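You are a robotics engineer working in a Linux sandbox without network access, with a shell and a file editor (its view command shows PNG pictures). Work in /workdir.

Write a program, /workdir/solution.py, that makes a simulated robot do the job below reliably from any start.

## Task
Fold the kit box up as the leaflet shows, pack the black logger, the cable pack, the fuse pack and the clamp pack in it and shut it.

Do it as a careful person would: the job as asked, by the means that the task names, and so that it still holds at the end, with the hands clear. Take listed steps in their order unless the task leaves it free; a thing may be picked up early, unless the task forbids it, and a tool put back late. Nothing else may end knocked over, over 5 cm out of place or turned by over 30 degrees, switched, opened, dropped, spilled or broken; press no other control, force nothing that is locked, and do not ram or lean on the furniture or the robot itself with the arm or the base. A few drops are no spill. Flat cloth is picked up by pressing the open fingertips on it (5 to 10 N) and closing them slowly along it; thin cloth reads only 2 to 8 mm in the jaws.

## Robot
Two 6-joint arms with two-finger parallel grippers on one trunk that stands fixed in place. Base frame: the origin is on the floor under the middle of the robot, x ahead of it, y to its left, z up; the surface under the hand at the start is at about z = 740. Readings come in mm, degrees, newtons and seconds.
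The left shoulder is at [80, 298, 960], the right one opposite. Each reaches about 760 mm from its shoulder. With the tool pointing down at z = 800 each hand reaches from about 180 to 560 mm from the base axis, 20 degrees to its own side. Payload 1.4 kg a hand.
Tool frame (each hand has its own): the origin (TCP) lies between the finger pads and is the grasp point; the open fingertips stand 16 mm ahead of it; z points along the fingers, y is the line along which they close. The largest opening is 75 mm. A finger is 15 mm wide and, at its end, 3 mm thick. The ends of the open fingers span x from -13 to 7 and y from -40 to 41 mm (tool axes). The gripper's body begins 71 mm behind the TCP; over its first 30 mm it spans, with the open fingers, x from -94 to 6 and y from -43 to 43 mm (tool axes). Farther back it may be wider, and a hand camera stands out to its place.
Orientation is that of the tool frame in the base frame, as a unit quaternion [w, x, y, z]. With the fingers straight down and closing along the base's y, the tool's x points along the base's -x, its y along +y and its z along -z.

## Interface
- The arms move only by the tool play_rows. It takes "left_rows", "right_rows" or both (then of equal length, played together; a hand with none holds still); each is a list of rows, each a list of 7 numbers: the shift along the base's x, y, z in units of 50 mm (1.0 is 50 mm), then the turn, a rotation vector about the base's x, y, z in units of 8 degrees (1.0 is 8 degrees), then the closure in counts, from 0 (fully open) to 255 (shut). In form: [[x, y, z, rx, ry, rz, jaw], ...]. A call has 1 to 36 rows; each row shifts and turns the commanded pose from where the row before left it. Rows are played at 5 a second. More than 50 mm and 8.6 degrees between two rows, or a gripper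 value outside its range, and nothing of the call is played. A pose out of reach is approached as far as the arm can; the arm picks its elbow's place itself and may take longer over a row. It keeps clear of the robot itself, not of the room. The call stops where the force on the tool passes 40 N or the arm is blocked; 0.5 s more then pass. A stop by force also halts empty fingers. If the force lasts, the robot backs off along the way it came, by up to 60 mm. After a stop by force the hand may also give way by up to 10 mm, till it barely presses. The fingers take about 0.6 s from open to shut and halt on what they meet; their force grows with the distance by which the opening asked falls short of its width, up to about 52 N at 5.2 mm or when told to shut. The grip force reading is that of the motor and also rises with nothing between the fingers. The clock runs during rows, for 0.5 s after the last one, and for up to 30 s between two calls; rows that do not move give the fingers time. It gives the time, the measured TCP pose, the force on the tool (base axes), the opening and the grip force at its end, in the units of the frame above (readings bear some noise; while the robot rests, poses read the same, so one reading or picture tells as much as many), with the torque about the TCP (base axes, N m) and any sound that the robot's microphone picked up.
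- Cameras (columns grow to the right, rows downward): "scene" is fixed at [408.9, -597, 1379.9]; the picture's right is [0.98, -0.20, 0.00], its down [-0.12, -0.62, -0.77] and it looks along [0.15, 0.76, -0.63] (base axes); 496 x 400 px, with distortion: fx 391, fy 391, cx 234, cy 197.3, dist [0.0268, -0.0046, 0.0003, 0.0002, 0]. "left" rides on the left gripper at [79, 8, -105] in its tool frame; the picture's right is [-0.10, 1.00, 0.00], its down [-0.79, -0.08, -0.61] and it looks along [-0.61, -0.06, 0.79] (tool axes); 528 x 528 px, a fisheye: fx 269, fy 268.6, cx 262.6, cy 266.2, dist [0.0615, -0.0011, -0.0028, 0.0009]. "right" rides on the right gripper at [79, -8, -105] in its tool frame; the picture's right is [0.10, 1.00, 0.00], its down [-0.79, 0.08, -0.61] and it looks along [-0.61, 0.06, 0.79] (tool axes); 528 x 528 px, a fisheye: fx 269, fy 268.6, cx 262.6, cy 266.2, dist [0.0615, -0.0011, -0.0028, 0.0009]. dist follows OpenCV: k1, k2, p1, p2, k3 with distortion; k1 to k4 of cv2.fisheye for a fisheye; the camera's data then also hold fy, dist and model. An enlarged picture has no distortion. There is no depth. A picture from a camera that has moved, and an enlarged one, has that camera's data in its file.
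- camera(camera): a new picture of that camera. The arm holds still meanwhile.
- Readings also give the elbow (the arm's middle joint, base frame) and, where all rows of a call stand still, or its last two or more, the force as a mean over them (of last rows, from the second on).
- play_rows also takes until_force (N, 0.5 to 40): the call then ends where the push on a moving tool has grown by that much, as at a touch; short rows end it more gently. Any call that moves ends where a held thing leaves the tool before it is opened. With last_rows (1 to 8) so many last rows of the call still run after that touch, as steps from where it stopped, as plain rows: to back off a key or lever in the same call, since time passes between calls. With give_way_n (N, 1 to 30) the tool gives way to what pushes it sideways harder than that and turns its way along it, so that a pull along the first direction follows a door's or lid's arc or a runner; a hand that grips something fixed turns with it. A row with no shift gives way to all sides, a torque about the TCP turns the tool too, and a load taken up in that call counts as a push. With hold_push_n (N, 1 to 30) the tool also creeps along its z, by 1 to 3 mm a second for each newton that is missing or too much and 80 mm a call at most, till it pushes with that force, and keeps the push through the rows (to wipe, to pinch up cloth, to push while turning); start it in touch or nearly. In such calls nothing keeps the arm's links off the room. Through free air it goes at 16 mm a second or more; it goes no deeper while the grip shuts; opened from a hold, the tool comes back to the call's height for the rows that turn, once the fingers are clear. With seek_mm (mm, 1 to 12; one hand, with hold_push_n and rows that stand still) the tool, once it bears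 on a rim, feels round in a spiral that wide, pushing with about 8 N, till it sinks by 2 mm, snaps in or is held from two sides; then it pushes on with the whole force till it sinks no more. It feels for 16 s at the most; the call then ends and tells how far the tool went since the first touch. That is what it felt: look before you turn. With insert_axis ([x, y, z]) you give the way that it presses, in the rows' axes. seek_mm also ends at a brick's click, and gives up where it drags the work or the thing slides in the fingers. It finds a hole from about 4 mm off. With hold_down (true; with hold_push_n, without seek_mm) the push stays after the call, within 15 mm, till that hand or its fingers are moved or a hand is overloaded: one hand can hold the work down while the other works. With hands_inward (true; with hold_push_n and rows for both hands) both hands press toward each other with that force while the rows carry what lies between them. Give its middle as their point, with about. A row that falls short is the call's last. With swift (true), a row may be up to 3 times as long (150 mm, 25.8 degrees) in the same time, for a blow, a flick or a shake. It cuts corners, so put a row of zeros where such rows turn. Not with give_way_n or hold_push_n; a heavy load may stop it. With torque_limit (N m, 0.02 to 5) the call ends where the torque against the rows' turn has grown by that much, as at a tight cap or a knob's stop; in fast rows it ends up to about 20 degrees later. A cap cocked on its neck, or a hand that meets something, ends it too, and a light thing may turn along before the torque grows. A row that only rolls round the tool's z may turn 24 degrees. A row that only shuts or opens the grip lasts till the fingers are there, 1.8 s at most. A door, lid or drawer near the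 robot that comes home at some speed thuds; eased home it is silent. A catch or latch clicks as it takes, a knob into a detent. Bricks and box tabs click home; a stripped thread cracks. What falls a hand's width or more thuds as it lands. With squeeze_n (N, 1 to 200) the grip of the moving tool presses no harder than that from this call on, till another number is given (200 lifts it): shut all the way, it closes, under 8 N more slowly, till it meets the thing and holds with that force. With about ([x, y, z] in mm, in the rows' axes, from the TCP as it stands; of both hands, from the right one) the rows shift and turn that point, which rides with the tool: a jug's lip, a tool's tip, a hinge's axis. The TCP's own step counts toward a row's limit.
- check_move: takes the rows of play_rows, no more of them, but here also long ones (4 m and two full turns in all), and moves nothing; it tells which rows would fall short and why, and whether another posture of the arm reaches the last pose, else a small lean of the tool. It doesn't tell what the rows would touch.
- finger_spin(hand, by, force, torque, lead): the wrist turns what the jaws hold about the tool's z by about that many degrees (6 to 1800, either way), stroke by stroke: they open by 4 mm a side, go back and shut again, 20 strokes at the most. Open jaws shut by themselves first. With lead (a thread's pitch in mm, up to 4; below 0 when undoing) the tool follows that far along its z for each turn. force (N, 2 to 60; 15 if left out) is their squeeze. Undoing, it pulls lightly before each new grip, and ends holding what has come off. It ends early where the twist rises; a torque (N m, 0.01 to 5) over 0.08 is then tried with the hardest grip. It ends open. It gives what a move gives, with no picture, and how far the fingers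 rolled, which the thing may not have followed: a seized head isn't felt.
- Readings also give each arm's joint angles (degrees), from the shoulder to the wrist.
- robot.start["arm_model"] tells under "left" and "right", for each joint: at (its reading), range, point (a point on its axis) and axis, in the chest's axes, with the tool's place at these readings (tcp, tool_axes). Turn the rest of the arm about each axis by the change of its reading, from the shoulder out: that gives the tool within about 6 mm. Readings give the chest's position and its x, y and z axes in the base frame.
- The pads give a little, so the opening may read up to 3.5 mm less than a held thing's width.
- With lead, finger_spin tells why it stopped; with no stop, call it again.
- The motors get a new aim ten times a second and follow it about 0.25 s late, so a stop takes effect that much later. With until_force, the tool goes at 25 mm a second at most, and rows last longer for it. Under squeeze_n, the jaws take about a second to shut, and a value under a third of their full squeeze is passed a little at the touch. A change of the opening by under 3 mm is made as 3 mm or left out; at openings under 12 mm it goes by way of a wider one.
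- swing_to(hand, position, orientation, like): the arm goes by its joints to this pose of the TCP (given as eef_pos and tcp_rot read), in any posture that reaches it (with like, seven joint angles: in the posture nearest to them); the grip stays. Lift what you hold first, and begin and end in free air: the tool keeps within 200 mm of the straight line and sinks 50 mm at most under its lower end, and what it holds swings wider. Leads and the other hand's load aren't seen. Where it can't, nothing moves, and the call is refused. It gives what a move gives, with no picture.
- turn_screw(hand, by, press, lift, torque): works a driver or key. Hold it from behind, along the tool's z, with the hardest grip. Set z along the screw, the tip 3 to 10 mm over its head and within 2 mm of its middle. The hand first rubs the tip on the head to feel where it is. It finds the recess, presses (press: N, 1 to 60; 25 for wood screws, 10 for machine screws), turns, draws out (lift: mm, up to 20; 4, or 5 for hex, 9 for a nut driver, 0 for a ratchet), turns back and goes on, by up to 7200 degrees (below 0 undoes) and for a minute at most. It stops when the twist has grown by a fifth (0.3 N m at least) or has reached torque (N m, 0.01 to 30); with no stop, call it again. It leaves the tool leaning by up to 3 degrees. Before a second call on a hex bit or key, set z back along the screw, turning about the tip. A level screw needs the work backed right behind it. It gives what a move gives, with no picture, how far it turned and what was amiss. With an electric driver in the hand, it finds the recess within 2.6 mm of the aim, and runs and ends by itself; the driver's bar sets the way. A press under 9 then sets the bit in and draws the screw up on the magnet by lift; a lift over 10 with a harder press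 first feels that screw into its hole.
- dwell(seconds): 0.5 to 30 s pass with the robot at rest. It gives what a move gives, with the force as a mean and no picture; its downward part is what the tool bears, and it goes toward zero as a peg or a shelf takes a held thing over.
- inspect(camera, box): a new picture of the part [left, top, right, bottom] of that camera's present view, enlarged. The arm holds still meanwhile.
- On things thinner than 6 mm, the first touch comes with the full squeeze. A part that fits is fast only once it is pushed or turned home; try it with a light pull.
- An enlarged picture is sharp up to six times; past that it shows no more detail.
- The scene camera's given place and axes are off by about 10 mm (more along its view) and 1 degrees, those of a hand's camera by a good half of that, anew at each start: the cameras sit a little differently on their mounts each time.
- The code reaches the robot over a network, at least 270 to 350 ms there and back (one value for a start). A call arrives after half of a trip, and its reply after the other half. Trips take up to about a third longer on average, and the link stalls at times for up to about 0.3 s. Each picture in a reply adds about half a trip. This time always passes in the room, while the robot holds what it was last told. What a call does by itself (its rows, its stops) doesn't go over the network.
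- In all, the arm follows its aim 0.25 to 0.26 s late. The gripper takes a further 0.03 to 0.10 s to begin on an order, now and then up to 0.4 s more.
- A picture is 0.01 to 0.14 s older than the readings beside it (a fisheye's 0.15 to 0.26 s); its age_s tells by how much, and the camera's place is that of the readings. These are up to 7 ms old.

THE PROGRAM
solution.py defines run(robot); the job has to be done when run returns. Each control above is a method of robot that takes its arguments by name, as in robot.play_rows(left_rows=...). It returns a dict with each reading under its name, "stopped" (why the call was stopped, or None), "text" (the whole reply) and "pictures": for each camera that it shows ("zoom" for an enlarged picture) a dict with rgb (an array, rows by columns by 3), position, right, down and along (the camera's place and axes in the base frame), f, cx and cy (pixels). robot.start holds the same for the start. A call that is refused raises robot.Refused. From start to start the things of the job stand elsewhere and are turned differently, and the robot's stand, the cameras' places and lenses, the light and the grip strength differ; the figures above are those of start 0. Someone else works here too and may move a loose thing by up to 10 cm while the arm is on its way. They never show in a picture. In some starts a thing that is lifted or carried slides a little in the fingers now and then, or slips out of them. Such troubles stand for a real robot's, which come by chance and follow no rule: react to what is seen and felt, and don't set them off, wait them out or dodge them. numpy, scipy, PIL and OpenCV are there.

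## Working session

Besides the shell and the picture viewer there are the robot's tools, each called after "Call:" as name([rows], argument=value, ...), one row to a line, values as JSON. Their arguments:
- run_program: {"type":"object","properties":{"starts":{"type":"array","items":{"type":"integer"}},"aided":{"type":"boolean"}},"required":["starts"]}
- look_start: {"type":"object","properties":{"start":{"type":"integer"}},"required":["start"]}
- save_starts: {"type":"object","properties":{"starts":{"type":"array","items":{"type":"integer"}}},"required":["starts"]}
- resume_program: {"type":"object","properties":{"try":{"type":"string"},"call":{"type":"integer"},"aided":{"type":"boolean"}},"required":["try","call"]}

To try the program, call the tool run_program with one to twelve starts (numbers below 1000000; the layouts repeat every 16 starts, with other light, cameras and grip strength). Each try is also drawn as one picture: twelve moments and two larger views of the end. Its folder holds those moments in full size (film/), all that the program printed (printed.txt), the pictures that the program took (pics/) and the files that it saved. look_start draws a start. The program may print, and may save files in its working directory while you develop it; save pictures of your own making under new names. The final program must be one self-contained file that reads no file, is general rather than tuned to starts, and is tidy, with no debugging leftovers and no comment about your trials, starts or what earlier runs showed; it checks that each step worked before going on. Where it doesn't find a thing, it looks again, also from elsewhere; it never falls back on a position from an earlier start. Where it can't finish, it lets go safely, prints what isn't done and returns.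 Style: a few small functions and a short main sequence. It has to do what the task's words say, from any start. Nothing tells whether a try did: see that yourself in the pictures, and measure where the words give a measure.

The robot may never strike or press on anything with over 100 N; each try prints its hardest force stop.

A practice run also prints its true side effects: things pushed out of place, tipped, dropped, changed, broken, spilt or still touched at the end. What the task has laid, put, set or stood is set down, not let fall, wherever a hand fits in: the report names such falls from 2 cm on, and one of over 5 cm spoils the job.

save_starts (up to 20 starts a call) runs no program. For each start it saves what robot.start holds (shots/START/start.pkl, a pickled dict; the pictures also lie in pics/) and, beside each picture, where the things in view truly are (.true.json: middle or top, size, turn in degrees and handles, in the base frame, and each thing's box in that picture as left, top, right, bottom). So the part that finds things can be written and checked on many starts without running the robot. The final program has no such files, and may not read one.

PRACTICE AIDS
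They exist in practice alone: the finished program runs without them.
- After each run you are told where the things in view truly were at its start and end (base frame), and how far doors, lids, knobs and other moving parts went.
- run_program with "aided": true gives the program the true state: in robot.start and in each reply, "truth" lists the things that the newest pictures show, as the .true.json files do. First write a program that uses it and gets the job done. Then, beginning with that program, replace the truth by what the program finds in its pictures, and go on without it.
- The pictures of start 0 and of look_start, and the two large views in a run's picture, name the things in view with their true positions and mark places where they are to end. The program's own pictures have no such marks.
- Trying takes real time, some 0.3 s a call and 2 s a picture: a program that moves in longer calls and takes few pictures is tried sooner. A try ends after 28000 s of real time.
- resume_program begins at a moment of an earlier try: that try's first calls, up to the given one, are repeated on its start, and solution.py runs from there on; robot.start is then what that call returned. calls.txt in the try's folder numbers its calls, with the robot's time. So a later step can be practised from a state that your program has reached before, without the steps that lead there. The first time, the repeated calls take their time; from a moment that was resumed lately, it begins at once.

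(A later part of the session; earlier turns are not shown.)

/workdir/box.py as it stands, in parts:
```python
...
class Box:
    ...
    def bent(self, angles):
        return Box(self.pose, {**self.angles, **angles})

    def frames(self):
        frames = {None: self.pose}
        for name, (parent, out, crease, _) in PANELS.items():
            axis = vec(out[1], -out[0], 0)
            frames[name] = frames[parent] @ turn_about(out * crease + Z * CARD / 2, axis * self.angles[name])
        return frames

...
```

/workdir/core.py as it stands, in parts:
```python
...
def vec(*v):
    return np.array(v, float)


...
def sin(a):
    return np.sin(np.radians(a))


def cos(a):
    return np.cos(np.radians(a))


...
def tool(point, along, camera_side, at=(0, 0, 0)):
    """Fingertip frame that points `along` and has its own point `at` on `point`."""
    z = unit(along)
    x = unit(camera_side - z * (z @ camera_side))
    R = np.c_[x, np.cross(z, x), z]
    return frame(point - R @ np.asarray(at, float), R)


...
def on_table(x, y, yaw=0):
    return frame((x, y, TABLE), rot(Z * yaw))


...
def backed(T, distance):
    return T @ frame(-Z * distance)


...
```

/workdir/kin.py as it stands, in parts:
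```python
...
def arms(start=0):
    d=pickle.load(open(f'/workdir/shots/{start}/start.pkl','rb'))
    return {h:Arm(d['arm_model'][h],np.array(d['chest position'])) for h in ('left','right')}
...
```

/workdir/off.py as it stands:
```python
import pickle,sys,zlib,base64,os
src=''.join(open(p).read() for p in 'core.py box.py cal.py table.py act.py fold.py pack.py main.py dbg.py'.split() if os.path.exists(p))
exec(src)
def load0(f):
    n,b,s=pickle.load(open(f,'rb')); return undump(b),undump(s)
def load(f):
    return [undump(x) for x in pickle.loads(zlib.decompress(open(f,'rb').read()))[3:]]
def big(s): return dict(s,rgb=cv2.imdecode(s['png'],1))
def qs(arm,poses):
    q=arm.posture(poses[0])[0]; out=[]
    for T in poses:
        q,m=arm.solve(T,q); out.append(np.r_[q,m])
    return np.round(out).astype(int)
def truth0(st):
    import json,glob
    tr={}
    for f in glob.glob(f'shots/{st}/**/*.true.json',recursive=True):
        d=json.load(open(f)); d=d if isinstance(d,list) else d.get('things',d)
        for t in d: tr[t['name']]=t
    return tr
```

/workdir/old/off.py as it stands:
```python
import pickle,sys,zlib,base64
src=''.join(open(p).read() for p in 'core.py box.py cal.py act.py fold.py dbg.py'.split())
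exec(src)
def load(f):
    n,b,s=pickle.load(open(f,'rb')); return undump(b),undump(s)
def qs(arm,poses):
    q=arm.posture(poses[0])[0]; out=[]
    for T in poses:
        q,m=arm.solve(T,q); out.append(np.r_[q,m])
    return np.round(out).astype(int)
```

View /workdir/v/a.png

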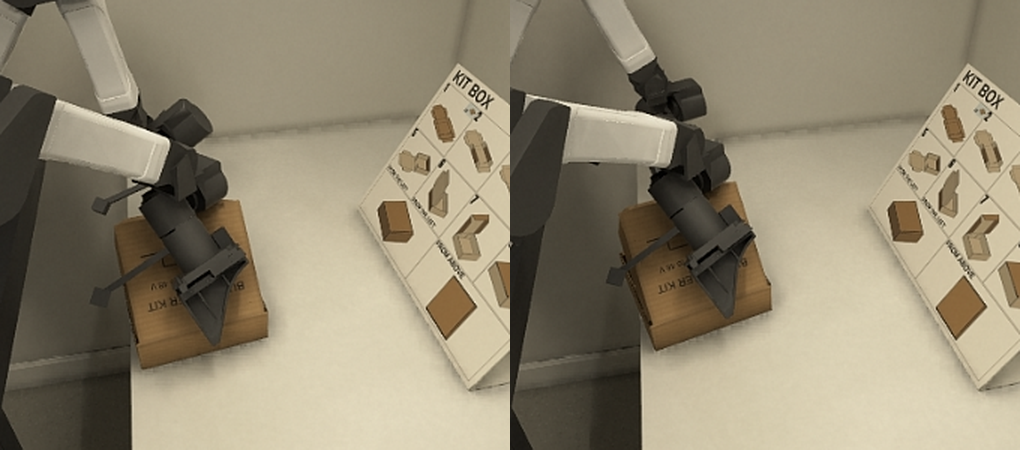

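```bash
cd /workdir && cut -c1-230 old/exps/e51.py; for r in 085 086; do echo == $r; cut -c1-170 runs/${r}_*/printed.txt | tail -22; done
```

```text
def flank(box, back, steep, forward=0, down=0, lean=22):
    along = box.way(sin(lean), cos(lean) * cos(steep), -cos(lean) * sin(steep))
    corner = box.bent({"back": back}).at(0, -136.5, 0, "back")
    return Stop(tool(corner, along, box.way(-1, 0, 0), (0, 10, -26)), 0, box.way(0, forward, -down))
def at_front(box, y, z, force=0):
    lean = np.interp(z, (36, 60), (58, 70))
    return Stop(placed(box, (15, y, z), (0.15, -sin(lean), -cos(lean)), -X), 0, box.way(0, -force, 0))
def run(robot):
    body,box=restore(robot); L,R=body.arms['left'],body.arms['right']
    F=lambda: fine(body,'back','lid','flap')
    body.move({"left": [at_front(box, y, z) for y, z in ((104, 45), (106, 80), (90, 82), (78, 80), (68, 78))]}, step=8, rest=2)
    body.move({"right": [flank(box, 92, s, 3, 7) for s in np.linspace(129, 137, 6)],
               "left": [at_front(box, y, z) for y, z in np.linspace((68, 78), (72, 58), 6)]}, rest=2); F()
    body.move({"left": [at_front(box, 110, 70), at_front(box, 190, 90)],"right":[flank(box, 92, 138, 0, 8)]}); F()
    for s,l in ((143,25),(147,28),(151,31),(154,33)):
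        body.move({"right": [flank(box, 92, s, 0, 14,l)]}, rest=2); tell(body,box,'right'); F()
    for s,d in ((150,8),(147,3),(144,1),(140,0),(135,0),(128,0)):
        body.move({"right": [flank(box, 92, s, 0, d,30)]}, rest=2); tell(body,box,'right'); F()
    body.move({"right": [Stop(raised(flank(box, 90, 125,0,0,30).pose, 40))]}); F()
    body.robot.dwell(seconds=20); F()
== 085
at (20 101 29) w0.0 F(0 1 1) | at (4 -122 7) w0.0 F(-3 -1 1) | up (11 -103 41) w0.0 F(-4 -5 7) |  (25 87 35) w0.0 F(-2 3 2) | [333]  [390.0, -2.0, 741.0] 6.0 0 back=90 li
CHECKPOINT rolled 333
up (20 98 61) w0.0 F(0 1 -1) | [336]  [390.0, -2.0, 741.0] 6.0 0 back=90 lid=71 flap=65 w-=88~ w+=87 be-=91 be+=90
flap (17 77 54) w0.0 F(-4 6 0) | [339]  [390.0, -2.0, 741.0] 6.0 0 back=90 lid=71 flap=88 w-=88~ w+=87 be-=91 be+=90
in (19 76 55) w0.0 F(-3 6 0) | [342]  [391.0, -2.0, 741.0] 6.0 0 back=90 lid=70 flap=89 w-=88~ w+=87 be-=91 be+=90
in (21 92 52) w0.0 F(4 1 -5) | [345]  [391.0, -2.0, 741.0] 6.0 0 back=86 lid=79 flap=58 w-=88~ w+=88 be-=89 be+=89
[348]  [390.0, -2.0, 741.0] 6.0 0 back=88 lid=89 flap=37 w-=88 w+=88 be-=89 be+=89
[351]  [391.0, -1.0, 741.0] 6.0 0 back=53 lid=56 flap=51 w-=88 w+=86 be-=89 be+=87
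CHECKPOINT tucked 351
== 086
[348] back=90.1 lid=77.9 flap=106.6 [394.0, -3.0, 741.0]
[350] back=87.3 lid=82.2 flap=92.5 [394.0, -3.0, 741.0]
 (6 -111 44) w0.0 F(-1 -1 13) | [352] back=87.0 lid=88.1 flap=90.1 [394.0, -3.0, 741.0]
 (8 -110 46) w0.0 F(2 3 16) | [354] back=87.4 lid=93.7 flap=86.0 [394.0, -3.0, 741.0]
 (10 -110 48) w0.0 F(1 2 16) | [356] back=87.5 lid=94.8 flap=84.9 [394.0, -4.0, 741.0]
 (12 -108 54) w0.0 F(1 0 16) | [358] back=87.5 lid=94.8 flap=84.9 [394.0, -4.0, 741.0]
 (9 -112 49) w0.0 F(-1 -1 4) | [360] back=87.6 lid=94.8 flap=85.0 [394.0, -4.0, 741.0]
 (11 -112 49) w0.0 F(1 4 0) | [362] back=87.6 lid=94.8 flap=85.0 [394.0, -4.0, 741.0]
 (10 -112 48) w0.0 F(2 3 -0) | [364] back=87.5 lid=94.7 flap=85.0 [394.0, -4.0, 741.0]
 (13 -110 47) w0.0 F(3 3 -1) | [366] back=87.5 lid=94.7 flap=85.0 [394.0, -4.0, 741.0]
 (12 -109 44) w0.0 F(2 4 -1) | [368] back=87.5 lid=94.7 flap=85.0 [394.0, -4.0, 741.0]
 (13 -108 42) w0.0 F(3 3 -1) | [370] back=87.5 lid=94.7 flap=85.0 [394.0, -4.0, 741.0]
[372] back=87.5 lid=94.7 flap=85.0 [394.0, -4.0, 741.0]
[374] back=87.5 lid=94.7 flap=85.0 [394.0, -4.0, 741.0]
```

```bash
cd /workdir && cat > x2.py <<'E'
from off import *
body,box,table=load('runs/095_start0/ck_0516.pkz'); a=body.arms['right']
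for place in ((385,70,-20),(385,70,0),(360,70,-20),(385,70,-35),(385,30,-20)):
  box.pose=on_table(*place)
  for tot in (78,):
    out=[]
    for phi in (0,15,25):
      for s in (1,-1):
        grip=tool(vec(117*s,-266,1.5),Y*cos(phi)-X*s*sin(phi),-X*s)
        P=[backed(box.bent({('wing',s):0}).frames()['wing',s]@grip,80)]+[box.bent({'lid':tot-43 if w else 55,('wing',s):w}).frames()['wing',s]@grip for w in (0,20,50,90,120,150,172)]
        q=qs(a,P); out.append('p%d s%d m%d J3 %d-%d J6 %d..%d'%(phi,s,q[:,6].max(),q[:,2].min(),q[:,2].max(),q[0,5],q[-1,5]))
    print(place,tot,' | '.join(out))
E
python3 x2.py
```

```text
(385, 70, -20) 78 p0 s1 m37 J3 36-103 J6 49..-116 | p0 s-1 m13 J3 70-114 J6 -93..52 | p15 s1 m57 J3 34-111 J6 48..-109 | p15 s-1 m10 J3 72-109 J6 -85..44 | p25 s1 m70 J3 34-115 J6 49..-105 | p25 s-1 m9 J3 63-106 J6 -79..38
(385, 70, 0) 78 p0 s1 m51 J3 17-87 J6 31..-116 | p0 s-1 m7 J3 81-120 J6 -116..24 | p15 s1 m79 J3 15-100 J6 33..-116 | p15 s-1 m0 J3 70-125 J6 -109..19 | p25 s1 m99 J3 27-107 J6 34..-116 | p25 s-1 m10 J3 63-127 J6 -102..15
(360, 70, -20) 78 p0 s1 m32 J3 42-108 J6 50..-114 | p0 s-1 m12 J3 73-116 J6 -90..55 | p15 s1 m51 J3 40-115 J6 49..-106 | p15 s-1 m10 J3 74-111 J6 -81..47 | p25 s1 m63 J3 40-119 J6 49..-101 | p25 s-1 m11 J3 68-106 J6 -75..41
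(385, 70, -35) 78 p0 s1 m28 J3 49-109 J6 63..-94 | p0 s-1 m21 J3 60-110 J6 -77..74 | p15 s1 m40 J3 48-110 J6 60..-86 | p15 s-1 m26 J3 60-106 J6 -71..66 | p25 s1 m48 J3 49-110 J6 58..-81 | p25 s-1 m30 J3 58-102 J6 -68..60
(385, 30, -20) 78 p0 s1 m32 J3 41-108 J6 45..-116 | p0 s-1 m9 J3 79-122 J6 -95..46 | p15 s1 m54 J3 39-118 J6 44..-114 | p15 s-1 m4 J3 81-119 J6 -85..38 | p25 s1 m68 J3 38-123 J6 44..-110 | p25 s-1 m2 J3 73-116 J6 -78..33
```

```bash
cd /workdir && wc -l *.py && cat core.py
```

```text
   132 act.py
     6 bench.py
   230 box.py
   101 cal.py
   374 core.py
   134 dbg.py
    47 dry.py
    27 e1.py
     6 e2.py
     4 e3.py
     6 ed.py
   364 fold.py
     8 fv.py
    47 kin.py
    94 lib0.py
   206 main.py
     9 mk.py
    12 mont.py
    20 off.py
   221 pack.py
  1877 solution.py
   108 table.py
    16 tv.py
    52 vis0.py
    10 x1.py
    12 x2.py
  4123 total
from contextlib import contextmanager, suppress
from itertools import product

import cv2
import numpy as np
from scipy.ndimage import map_coordinates
from scipy.spatial.transform import Rotation

TABLE = 740.0
HANDS = ("left", "right")
X, Y, Z = np.eye(3)
DOWN = np.diag([-1.0, 1.0, -1.0])
TIP = 16.0
OPEN = 75.0


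class Trouble(Exception):
    """A step could not be done."""


# ---------------------------------------------------------------- geometry

def vec(*v):
    return np.array(v, float)


def unit(v):
    return np.asarray(v, float) / np.linalg.norm(v)


def sin(a):
    return np.sin(np.radians(a))


def cos(a):
    return np.cos(np.radians(a))


def rot(v):
    """Rotation matrix of a rotation vector in degrees."""
    return cv2.Rodrigues(np.radians(np.asarray(v, float)))[0]


def rotvec(R):
    return np.degrees(cv2.Rodrigues(np.ascontiguousarray(R))[0].ravel())


def frame(p=(0, 0, 0), R=np.eye(3)):
    T = np.eye(4)
    T[:3, :3], T[:3, 3] = R, p
    return T


def inverse(T):
    return frame(-T[:3, :3].T @ T[:3, 3], T[:3, :3].T)


def apply(T, P):
    return np.asarray(P, float) @ T[:3, :3].T + T[:3, 3]


def turn_about(point, v):
    R = rot(v)
    return frame(point - R @ point, R)


def nudge(x):
    return frame(x[:3], rot(x[3:6]))


def gap(A, B):
    """Shift and turn that take frame A to frame B."""
    return np.r_[B[:3, 3] - A[:3, 3], rotvec(B[:3, :3] @ A[:3, :3].T)]


def blend(A, B, t):
    d = gap(A, B) * t
    return frame(A[:3, 3] + d[:3], rot(d[3:]) @ A[:3, :3])


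def tool(point, along, camera_side, at=(0, 0, 0)):
    """Fingertip frame that points `along` and has its own point `at` on `point`."""
    z = unit(along)
    x = unit(camera_side - z * (z @ camera_side))
    R = np.c_[x, np.cross(z, x), z]
    return frame(point - R @ np.asarray(at, float), R)


def steps(start, end, size=5):
    return np.linspace(start, end, int(abs(end - start) / size) + 2)


def yaw_of(T):
    return np.degrees(np.arctan2(T[1, 0], T[0, 0]))


def on_table(x, y, yaw=0):
    return frame((x, y, TABLE), rot(Z * yaw))


def levelled(T):
    return on_table(T[0, 3], T[1, 3], yaw_of(T))


def raised(T, height):
    return frame(Z * height) @ T


def at_height(T, height):
    return raised(T, max(0, TABLE + height - T[2, 3]))


def backed(T, distance):
    return T @ frame(-Z * distance)


def minimise(misses, x):
    """Least squares that gives little weight to misses of more than a few units."""
    for scale in (100, 10, 3):
        r = misses(x)
        J = np.stack([misses(x + 0.02 * e) - r for e in np.eye(len(x))], 1) / 0.02
        step = np.zeros(len(x))
        for _ in range(5):
            w = 1 / (1 + ((r + J @ step) / scale) ** 2)
            step = -np.linalg.solve(J.T @ (J * w[:, None]), J.T @ (w * r))
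        x = x + step
    return x


# ---------------------------------------------------------------- arms

class Arm:
    """Kinematics of one arm. All its frames have their origin between the fingertips."""

    SLIP = vec(0.47, 0.6, 1.0, 1.2, 1.05, 0.8)
    SAG = vec(0, 0.3, 0, 0.1, 0, 0)
    STIFF = np.radians(vec(88, 88, 88, 16, 16, 16))
    PLAY = 0.11

    def __init__(self, name, start):
        model, chest = start["arm_model"][name], vec(*start["chest position"])
        used = [0, 1, 3, 4, 5, 6]
        self.name = name
        self.home = np.array(model["at"])[used]
        self.limits = np.array(model["range"])[used] + [2.5, -2.5]
        self.points = np.array(model["point"])[used] + chest
        self.axes = np.array([unit(model["axis"][j]) for j in used])
        axes = np.array(model["tool_axes"])
        self.rest = tool(chest + model["tcp"], axes[2], axes[0], (0, 0, -TIP))
        self.offsets = np.zeros(6)
        self.push, self.way = np.zeros(3), np.zeros(6)
        self.blind = np.zeros(start["pictures"][name]["rgb"].shape[:2], "u1")
        self.read(start)
        self.aim = self.plan = self.q
        self.jaw = self.width
        self.mount = inverse(self.forward(self.q)) @ camera_frame(start["pictures"][name])

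    def read(self, reply):
        self.q = np.array(reply[self.name + "_joint angles"])[[0, 1, 3, 4, 5, 6]]
        self.width = reply[self.name + "_gripper_width"]

    def chain(self, q):
        T, points, axes = np.eye(4), [], []
        for point, axis, angle in zip(self.points, self.axes, q - self.home):
            points.append(apply(T, point))
            axes.append(T[:3, :3] @ axis)
            T = T @ turn_about(point, axis * angle)
        return T @ self.rest, np.array(points), np.array(axes)

    def forward(self, q):
        return self.chain(q)[0]

    def jacobian(self, q):
        T, points, axes = self.chain(q)
        return T, np.vstack([np.radians(np.cross(axes, T[:3, 3] - points)).T, axes.T])

    def lead(self):
        """How much of each joint's friction its command takes up, and which way."""
        return np.clip((self.aim + self.SAG - self.q) / self.friction(self.q), -1, 1)

    def link_angles(self):
        """Joint angles of the links: the readings less the play in the gears."""
        return self.q - self.PLAY * self.lead()

    def pose(self):
        return self.forward(self.link_angles() + self.offsets)

    def place(self):
        """Where the hand is, or where it was sent if it is pressing and so bent."""
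        return self.forward(self.plan + self.offsets) if self.push.any() else self.pose()

    def solve(self, T, q):
        """Joint readings near q that put the fingertips at T, and the miss in mm."""
        weight = vec(1, 1, 1, 2, 2, 2)
        for _ in range(40):
            now, J = self.jacobian(q + self.offsets)
            miss, J = gap(now, T) * weight, J * weight[:, None]
            stuck = np.zeros(6, bool)
            for _ in range(2):
                K = J * ~stuck
                step = np.linalg.solve(K.T @ K + 0.02 * np.eye(6), K.T @ miss)
                stuck = ((q <= self.limits[:, 0]) & (step < 0)) | ((q >= self.limits[:, 1]) & (step > 0))
                if not stuck.any():
                    break
            q = np.clip(q + step * min(1, 15 / max(abs(step).max(), 1e-9)), *self.limits.T)
            if abs(step).max() < 0.02:
                break
        return q, np.linalg.norm(gap(self.forward(q + self.offsets), T) * weight)

    def posture(self, T):
        """Joint readings for T, found from the usual elbow-up posture."""
        d = T[:3, 3] - self.points[0]
        swing = np.degrees(np.arctan2(d[1], d[0])) * self.axes[0, 2]
        return self.solve(T, vec(swing, 35, 85, 55, 90, 0))

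    def path(self, stops, step, turn):
        """Joint readings, jaw opening and push for each row along the stops.

        A hand that is pressing goes on from where it was sent, since its links are bent."""
        if not self.push.any():
            self.plan = self.q
            self.way = self.lead()
        q, T, jaw, push = self.plan, self.forward(self.plan + self.offsets), self.jaw, self.push
        rows = []
        for stop in stops:
            d = gap(T, stop.pose)
            n = max(1, int(np.ceil(max(np.linalg.norm(d[:3]) / step, np.linalg.norm(d[3:]) / turn))))
            q0, q1 = q, self.posture(stop.pose)[0] if stop.free else None
            jaw0, jaw = jaw, jaw if stop.jaw is None else stop.jaw
            if stop.free:
                n = max(n, int(abs(q1 - q0).max() / 7) + 1)
            for t in np.arange(1, n + 1) / n:
                q = q0 + t * (q1 - q0) if stop.free else self.solve(blend(T, stop.pose, t), q)[0]
                rows.append((q, jaw0 + t * (jaw - jaw0), push + t * (stop.push - push)))
            T, push = stop.pose, stop.push
        self.push = push
        return rows

    def friction(self, q):
        """How far each joint's command has to lead it. The shoulder's friction grows with the reach."""
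        points = self.chain(q)[1]
        return self.SLIP + vec(0, np.linalg.norm((points[4] - points[1])[:2]) / 330, 0, 0, 0, 0)

    def aims(self, path):
        """Joint commands that lead the wanted angles by the joints' friction and load."""
        out = []
        for q, jaw, push in path:
            moving = abs(q - self.plan) > 0.1
            self.way = np.where(moving, np.sign(q - self.plan), self.way * 0.7)
            self.plan = np.where(moving, q, self.plan)
            torque = np.degrees(self.jacobian(q)[1][:3].T @ push) / 1000
            lead = np.where(moving | (abs(torque) < 0.02), self.way, np.tanh(torque / self.STIFF))
            out.append((q - self.SAG + lead * self.friction(q) + torque / self.STIFF, jaw))
        return out

    def rows(self, aims):
        """Rows for play_rows, split where one would be too long."""
        tcp, out = frame((0, 0, -TIP)), []
        for q, jaw in aims:
            d = gap(self.forward(self.aim) @ tcp, self.forward(q) @ tcp)
            n = int(max(np.linalg.norm(d[:3]) / 49, np.linalg.norm(d[3:]) / 8.4)) + 1
            counts = float(np.clip(255 * (1 - jaw / OPEN), 0, 255))
            out.append([[*map(float, d / n / [50, 50, 50, 8, 8, 8]), counts]] * n)
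            self.aim, self.jaw = q, jaw
        return out


class Stop:
    """A place on a hand's way: its frame, jaw opening and the force that it exerts there."""

    def __init__(self, pose, jaw=None, push=(0, 0, 0), free=False):
        self.pose, self.jaw, self.push, self.free = pose, jaw, np.asarray(push, float), free


class Body:
    """Both arms and the calls that move them."""

    def __init__(self, robot):
        self.robot = robot
        self.arms = {h: Arm(h, robot.start) for h in HANDS}
        self.reply = robot.start
        self.clicks, self.adrift = 0, set()

    def play(self, aims, **options):
        count = max(len(a) for a in aims.values())
        groups = {h: self.arms[h].rows(a + a[-1:] * (count - len(a))) for h, a in aims.items()}
        rows = {h: [] for h in aims}
        for i in range(count):
            n = max(len(g[i]) for g in groups.values())
            for h, g in groups.items():
                rows[h] += [[v * len(g[i]) / n for v in g[i][0][:6]] + g[i][0][6:]] * n
        total = len(next(iter(rows.values())))
        for i in range(0, total, 36):
            self.reply = self.robot.play_rows(**{h + "_rows": r[i:i + 36] for h, r in rows.items()}, **options)
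            self.clicks += "".join(line for line in self.reply["text"].splitlines() if "heard" in line).count("click")
            for arm in self.arms.values():
                arm.read(self.reply)
            if self.reply["stopped"] or "out of reach" in self.reply["text"]:
                why = self.reply["stopped"] or "a pose was out of reach"
                for hand in HANDS:
                    self.resync(hand)
                raise Trouble(why)

    def move(self, ways, step=30, turn=6, rest=1, **options):
        """Take each named hand along its stops."""
        for hand in self.adrift & set(ways):
            self.resync(hand)
        aims = {h: self.arms[h].aims(self.arms[h].path(stops, step, turn)) for h, stops in ways.items()}
        self.play({h: a + a[-1:] * rest for h, a in aims.items()}, **options)

    def grip(self, hand, *jaws, squeeze=200):
        """Work the jaws with the arm at rest."""
        self.play({hand: [(self.arms[hand].aim, jaw) for jaw in jaws + jaws[-1:] * 2]}, squeeze_n=squeeze)

    def resync(self, hand):
        """Command the pose that the hand has, so that its command is known exactly. Till then it is adrift."""
        arm = self.arms[hand]
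        arm.aim, arm.push, tcp = arm.q, np.zeros(3), arm.forward(arm.q) @ frame(-Z * TIP)
        quaternion = np.roll(Rotation.from_matrix(tcp[:3, :3]).as_quat(), 1)
        self.adrift.add(hand)
        with suppress(self.robot.Refused):
            self.reply = self.robot.swing_to(hand=hand, position=tcp[:3, 3].tolist(), orientation=quaternion.tolist(),
                                             like=self.reply[hand + "_joint angles"])
            self.adrift.remove(hand)
        arm.read(self.reply)

    def picture(self, hand):
        return dict(self.robot.camera(camera=hand)["pictures"][hand], hand=hand, q=self.arms[hand].link_angles())

    def eye(self, shot):
        """Where the hand camera stood for this picture."""
        arm = self.arms[shot["hand"]]
        return arm.forward(shot["q"] + arm.offsets) @ arm.mount


# ---------------------------------------------------------------- pictures

def camera_frame(shot):
    return tool(vec(*shot["position"]), vec(*shot["along"]), vec(*shot["right"]))


def project(shot, P):
    """Pixels of points that are given in the camera's own frame."""
    r = np.hypot(P[..., 0], P[..., 1]) + 1e-9
    t = np.arctan2(r, P[..., 2])
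    s = t * np.polyval(np.r_[np.array(shot["dist"])[::-1], 1], t * t) / r
    return np.stack([shot["cx"] + shot["f"] * P[..., 0] * s, shot["cy"] + shot["fy"] * P[..., 1] * s], -1)


def sample(image, xy):
    return map_coordinates(image, [xy[..., 1], xy[..., 0]], order=1)


def balanced(shot):
    """The picture scaled so that the table reads white."""
    rgb = shot["rgb"].astype("f4")
    level = rgb.sum(2)
    bright = rgb[level >= np.percentile(level, 80)]
    tint = (bright[:, 0] - bright[:, 2]) / bright.sum(1)
    return rgb / np.median(bright[tint <= np.percentile(tint, 30)], 0)


def in_lens(shot, xy):
    return (np.hypot(xy[..., 0] - shot["cx"], xy[..., 1] - shot["cy"]) < 288) & (xy.min(-1) > 1) & (xy.max(-1) < 526)


def top_view(body, shot, xs, ys, height=0):
    """The picture laid out on a level plane (rows along x, columns along y), and where it shows that plane."""
    P = np.stack([*np.meshgrid(xs, ys, indexing="ij"), np.full((len(xs), len(ys)), TABLE + height)], -1)
    xy = project(shot, apply(inverse(body.eye(shot)), P)).astype("f4")
    hidden = cv2.remap(body.arms[shot["hand"]].blind, xy, None, cv2.INTER_NEAREST)
    return cv2.remap(balanced(shot), xy, None, cv2.INTER_LINEAR), in_lens(shot, xy) & (hidden == 0)
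```

```bash
cd /workdir && cat box.py
```

```text
# ---------------------------------------------------------------- the box

CARD = 3.0
NEAR, FAR = -1, 1


def both_halves(half):
    return half + [(-x, y) for x, y in half[::-1]]


def panel_table():
    """For each panel: its parent, the way out from its crease, the crease's distance, its outline."""
    panels = {
        "base": (None, Y, 0, both_halves([(91.4, 86.5), (91.4, -86.5)])),
        "front": ("base", Y, 86.5, both_halves([(93.1, 135.6), (93.1, 86.5)])),
        "top": ("front", Y, 135.6, both_halves([(89.2, 142.5), (93.1, 135.6)])),
        "inner": ("top", Y, 142.5, both_halves([(32, 189.9), (35, 193.2), (65, 193.2), (68, 189.9), (86.1, 189.9),
                                                (89, 142.5)])),
        "back": ("base", -Y, 86.5, both_halves([(92, -86.5), (92, -135.5)])),
        "lid": ("back", -Y, 135.5, both_halves([(88, -135.5), (88, -298.6)])),
        "flap": ("lid", -Y, 298.6, both_halves([(83.2, -298.6), (70.7, -341.2)]))}
    for s in (NEAR, FAR):
        for name, parent, out, crease, outline in (
                ("side", "base", X * s, 91.4, [(91.4, 84.3), (140.8, 84.3), (140.8, -84.3), (91.4, -84.3)]),
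                ("front ear", ("side", s), Y, 83.2, [(95, 143.9), (128.8, 143.9), (139, 123.7), (139, 83.2), (95, 83.2)]),
                ("back ear", ("side", s), -Y, 83.2,
                 [(95.3, -83.2), (139.1, -83.2), (139.1, -120.6), (129.3, -140), (95.3, -140)]),
                ("wing", "lid", X * s, 87, [(87, -142.3), (96, -144), (104, -149.7), (114.4, -162), (128.6, -186.9),
                                            (128.6, -277.5), (87, -293.8)])):
            panels[name, s] = (parent, out, crease, [(x * s, y) for x, y in outline][::s])
    return panels


PANELS = panel_table()


def rim(outline):
    """Points round an outline on both faces of the card, and a millimetre along the rim from each."""
    corners, points = np.array(outline, float), []
    for a, b in zip(corners, np.roll(corners, -1, 0)):
        n = int(np.linalg.norm(b - a) / 7) + 1
        points += [(p, p + unit(b - a)) for p in a + np.outer((np.arange(n) + 0.5) / n, b - a)]
    points = np.array(points)
    return np.stack([np.dstack([points, np.full(points.shape[:2], z)]) for z in (0, CARD)], 1)


RIMS = {name: rim(panel[3]) for name, panel in PANELS.items()}
CUTS = np.cumsum([len(r) for r in RIMS.values()])[:-1]


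class Box:
    """Where the box stands and how far each crease is bent.

    Its own x runs away from the robot and its y toward the front wall. Points are named by
    where they lie on the flat blank."""

    def __init__(self, pose, angles=None):
        self.pose = pose
        self.angles = dict(angles or dict.fromkeys(PANELS, 0.0))

    def bent(self, angles):
        return Box(self.pose, {**self.angles, **angles})

    def frames(self):
        frames = {None: self.pose}
        for name, (parent, out, crease, _) in PANELS.items():
            axis = vec(out[1], -out[0], 0)
            frames[name] = frames[parent] @ turn_about(out * crease + Z * CARD / 2, axis * self.angles[name])
        return frames

    def at(self, x, y, z, panel="base"):
        return apply(self.frames()[panel], (x, y, z))

    def way(self, x, y, z, panel="base"):
        return self.frames()[panel][:3, :3] @ vec(x, y, z)

    def rims(self):
        frames = self.frames()
        return np.concatenate([apply(frames[name], RIMS[name]) for name in PANELS])

    def headroom(self):
        """The height at which a hand passes over the box."""
        return max(110, self.rims()[..., 2].max() - TABLE + 45)

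    def changed(self, x, creases):
        return Box(self.pose @ nudge(x), {**self.angles, **{c: self.angles[c] + d for c, d in zip(creases, x[6:])}})


def silhouette(pixels, shape, scale=1.0):
    mask = np.zeros(shape, "u1")
    for part in np.split(np.round(pixels[:, :, 0] * scale * 8).astype("i4"), CUTS):
        for face in (0, 1):
            cv2.fillPoly(mask, [np.ascontiguousarray(part[:, face])], 1, shift=3)
    return mask


def card_votes(rgb):
    """1 for bare card, -1 for what is plainly something else, 0 where it is too dark to tell."""
    red, green, blue = np.moveaxis(rgb, -1, 0)
    brown = ((red - blue) > 0.11 * rgb.sum(-1)) & (red > green) & (blue > 0.3 * red)
    return np.where(brown, 1.0 * (red > 0.2), -1.0 * (rgb.max(-1) > 0.33)).astype("f4")


def covered(shot, eye, box):
    """A picture's votes for card, and the model's silhouette, both at half size."""
    if "votes" not in shot:
        shot["votes"] = cv2.resize(card_votes(balanced(shot)), None, fx=0.5, fy=0.5, interpolation=cv2.INTER_AREA)
    pixels = project(shot, apply(inverse(eye), box.rims())) - 0.5
    return shot["votes"], silhouette(pixels, shot["votes"].shape, 0.5)


def overlap(views, box):
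    return sum(float(np.multiply(*covered(shot, eye, box)).sum()) for shot, eye in views)


def agreement(views, box):
    """The share of the card in and round the model that the model accounts for. Packs may lie on its floor."""
    explained, card = 0, 100
    for shot, eye in views:
        votes, mask = covered(shot, eye, box)
        floor = project(shot, apply(inverse(eye), box.rims()[:CUTS[0], 1, 0])) / 2
        votes = np.where(cv2.fillPoly(0 * mask, [floor.astype("i4")], 1), abs(votes), votes)
        explained += (votes * mask).sum()
        card += (votes.clip(0) * cv2.dilate(mask, np.ones((41, 41), "u1"))).sum()
    return explained / card


def edge_misses(shot, pixels, reach):
    """For the model's silhouette: which rim points make it, their normals, and how far off the real edge lies."""
    rgb = balanced(shot)
    brown, light = cv2.GaussianBlur(rgb[..., 0] - rgb[..., 2], (0, 0), 0.7), rgb.mean(2)
    mask, along = silhouette(pixels, light.shape).astype("f4"), pixels[:, 0, 1] - pixels[:, 0, 0]
    out = along[:, ::-1] * [1, -1] / (np.linalg.norm(along, axis=1)[:, None] + 1e-9)
    middle = pixels[:, :, 0].mean(1)
    out *= np.sign(sample(mask, middle - 7 * out) - sample(mask, middle + 7 * out) + 1e-3)[:, None]
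    i, face = np.arange(len(out)), (((pixels[:, 1, 0] - pixels[:, 0, 0]) * out).sum(1) > 0).astype(int)
    xy = pixels[i, face, 0]
    edge = in_lens(shot, xy) & (sample(mask, xy + 2 * out) + sample(mask, xy + 6 * out) < 0.5)
    edge &= (sample(mask, xy - 4 * out) > 0.5) & (np.linalg.norm(along, axis=1) > 0.15)
    s = np.arange(-reach - 4, reach + 4.1, 0.5)
    line = xy[:, None] + s[:, None] * out[:, None]
    profile = sample(brown, line)
    drop = (profile[:, 6:-10] - profile[:, 10:-6]) * (sample(light, line)[:, 16:] > 0.4)
    k = drop[:, 1:-1].argmax(1) + 1
    a, b, c = drop[i, k - 1], drop[i, k], drop[i, k + 1]
    miss = s[8:-8][k] + 0.25 * np.clip((a - c) / (a - 2 * b + c - 1e-9), -1, 1)
    use = edge & (b > 0.06)
    return (i[use], face[use], 0), out[use], miss[use], int(edge.sum())


def fit_edges(views, box, creases, doubt, reaches):
    """Fit the box's place and these creases to its edges. `doubt` is how far each may be off.

    Gives the box, the number of rim points that met an edge and of those in view, and the covariance."""
    total, prior = np.zeros(len(doubt)), np.diag(1 / np.asarray(doubt, float) ** 2)
    for reach in np.repeat(reaches, 2):
        rims = [box.changed(x, creases).rims() for x in np.vstack([0 * total, 0.02 * np.eye(len(total))])]
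        J, misses, in_view = [], [], 0
        for shot, eye in views:
            pixels = project(shot, apply(inverse(eye), np.array(rims)))
            index, out, miss, count = edge_misses(shot, pixels[0], reach)
            J.append(np.stack([((p[index] - pixels[0][index]) * out).sum(1) / 0.02 for p in pixels[1:]], 1))
            misses.append(miss)
            in_view += count
        J, misses, x = np.vstack(J), np.concatenate(misses), 0 * total
        for _ in range(6):
            w = 1 / (1 + ((misses - J @ x) * 4 / reach) ** 2) ** 2
            x = np.linalg.solve(J.T @ (J * w[:, None]) + prior, J.T @ (w * misses) - prior @ total)
        box, total = box.changed(x, creases), total + x
    good = abs(misses - J @ x) < 1.2
    return box, int(good.sum()), in_view, np.linalg.inv(J[good].T @ J[good] / 0.4 ** 2 + prior)


def search(views, box, ranges, shifts):
    """Bring the model near to what the pictures show by trying out places and angles."""
    def score(b):
        return overlap(views, b) - 0.5 * sum(abs(b.angles[c] - expected[c]) for c in ranges)

    def bends(name):
        """The box with this crease at each angle, and again with the next crease making up for it."""
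        child = next((c for c in ranges if PANELS[c][0] == name and (PANELS[c][1] == PANELS[name][1]).all()), None)
        for angle in steps(*ranges[name], 4):
            yield box.bent({name: angle})
            if child:
                yield box.bent({name: angle, child: np.clip(box.angles[child] + box.angles[name] - angle, *ranges[child])})

    expected = box.angles
    for size in shifts:
        for axis in np.eye(6)[[0, 1, 5, 0, 1]] * [1, 1, 1, 1, 1, 0.35]:
            box = max((box.changed(axis * d, ()) for d in np.linspace(-size, size, 9)), key=score)
        for name in ranges:
            box = max(bends(name), key=score)
    return box


def track(body, box, shots, ranges, enough):
    """Update the box from pictures if the model agrees with them well `enough`.

    `ranges` bounds the creases that may have moved much."""
    views, fits = [(shot, body.eye(shot)) for shot in shots], []
    creases = [c for c in PANELS if c in ranges or abs(box.angles[c]) > 2]
    doubt = [50, 50, 0.3, 0.1, 0.1, 20] + [10 if c in ranges else 3 for c in creases]
    for shifts in ((0, 16, 8, 3), (40, 20, 6, 3), (120, 60, 15, 4)):
        found = fit_edges(views, search(views, box, ranges, shifts), creases, doubt, (10, 6, 4))[0]
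        fits.append((agreement(views, found), found))
        if fits[-1][0] > 0.97:
            break
    share, found = max(fits, key=lambda fit: fit[0])
    if share > enough:
        box.pose, box.angles = levelled(found.pose), found.angles
    return share > enough


def find_blank(body, shots):
    """Rough place of the flat blank, from its brown shape on the table."""
    cell = 5
    xs, ys = np.arange(0, 900, cell), np.arange(-600, 700, cell)
    votes = np.zeros((len(xs), len(ys)), "f4")
    for shot in shots:
        rgb, inside = top_view(body, shot, xs, ys)
        votes += card_votes(rgb) * inside
    best = (-np.inf,)
    for yaw in range(-180, 180, 3):
        shape = silhouette(Box(frame(R=rot(Z * yaw))).rims()[..., 1::-1] / cell + 75, (151, 151))
        score = cv2.filter2D(votes, -1, shape.astype("f4"), borderType=cv2.BORDER_CONSTANT)
        i, j = np.unravel_index(score.argmax(), score.shape)
        best = max(best, (score[i, j], xs[i], ys[j], yaw))
    return Box(frame((best[1], best[2], TABLE), rot(Z * best[3])))
```

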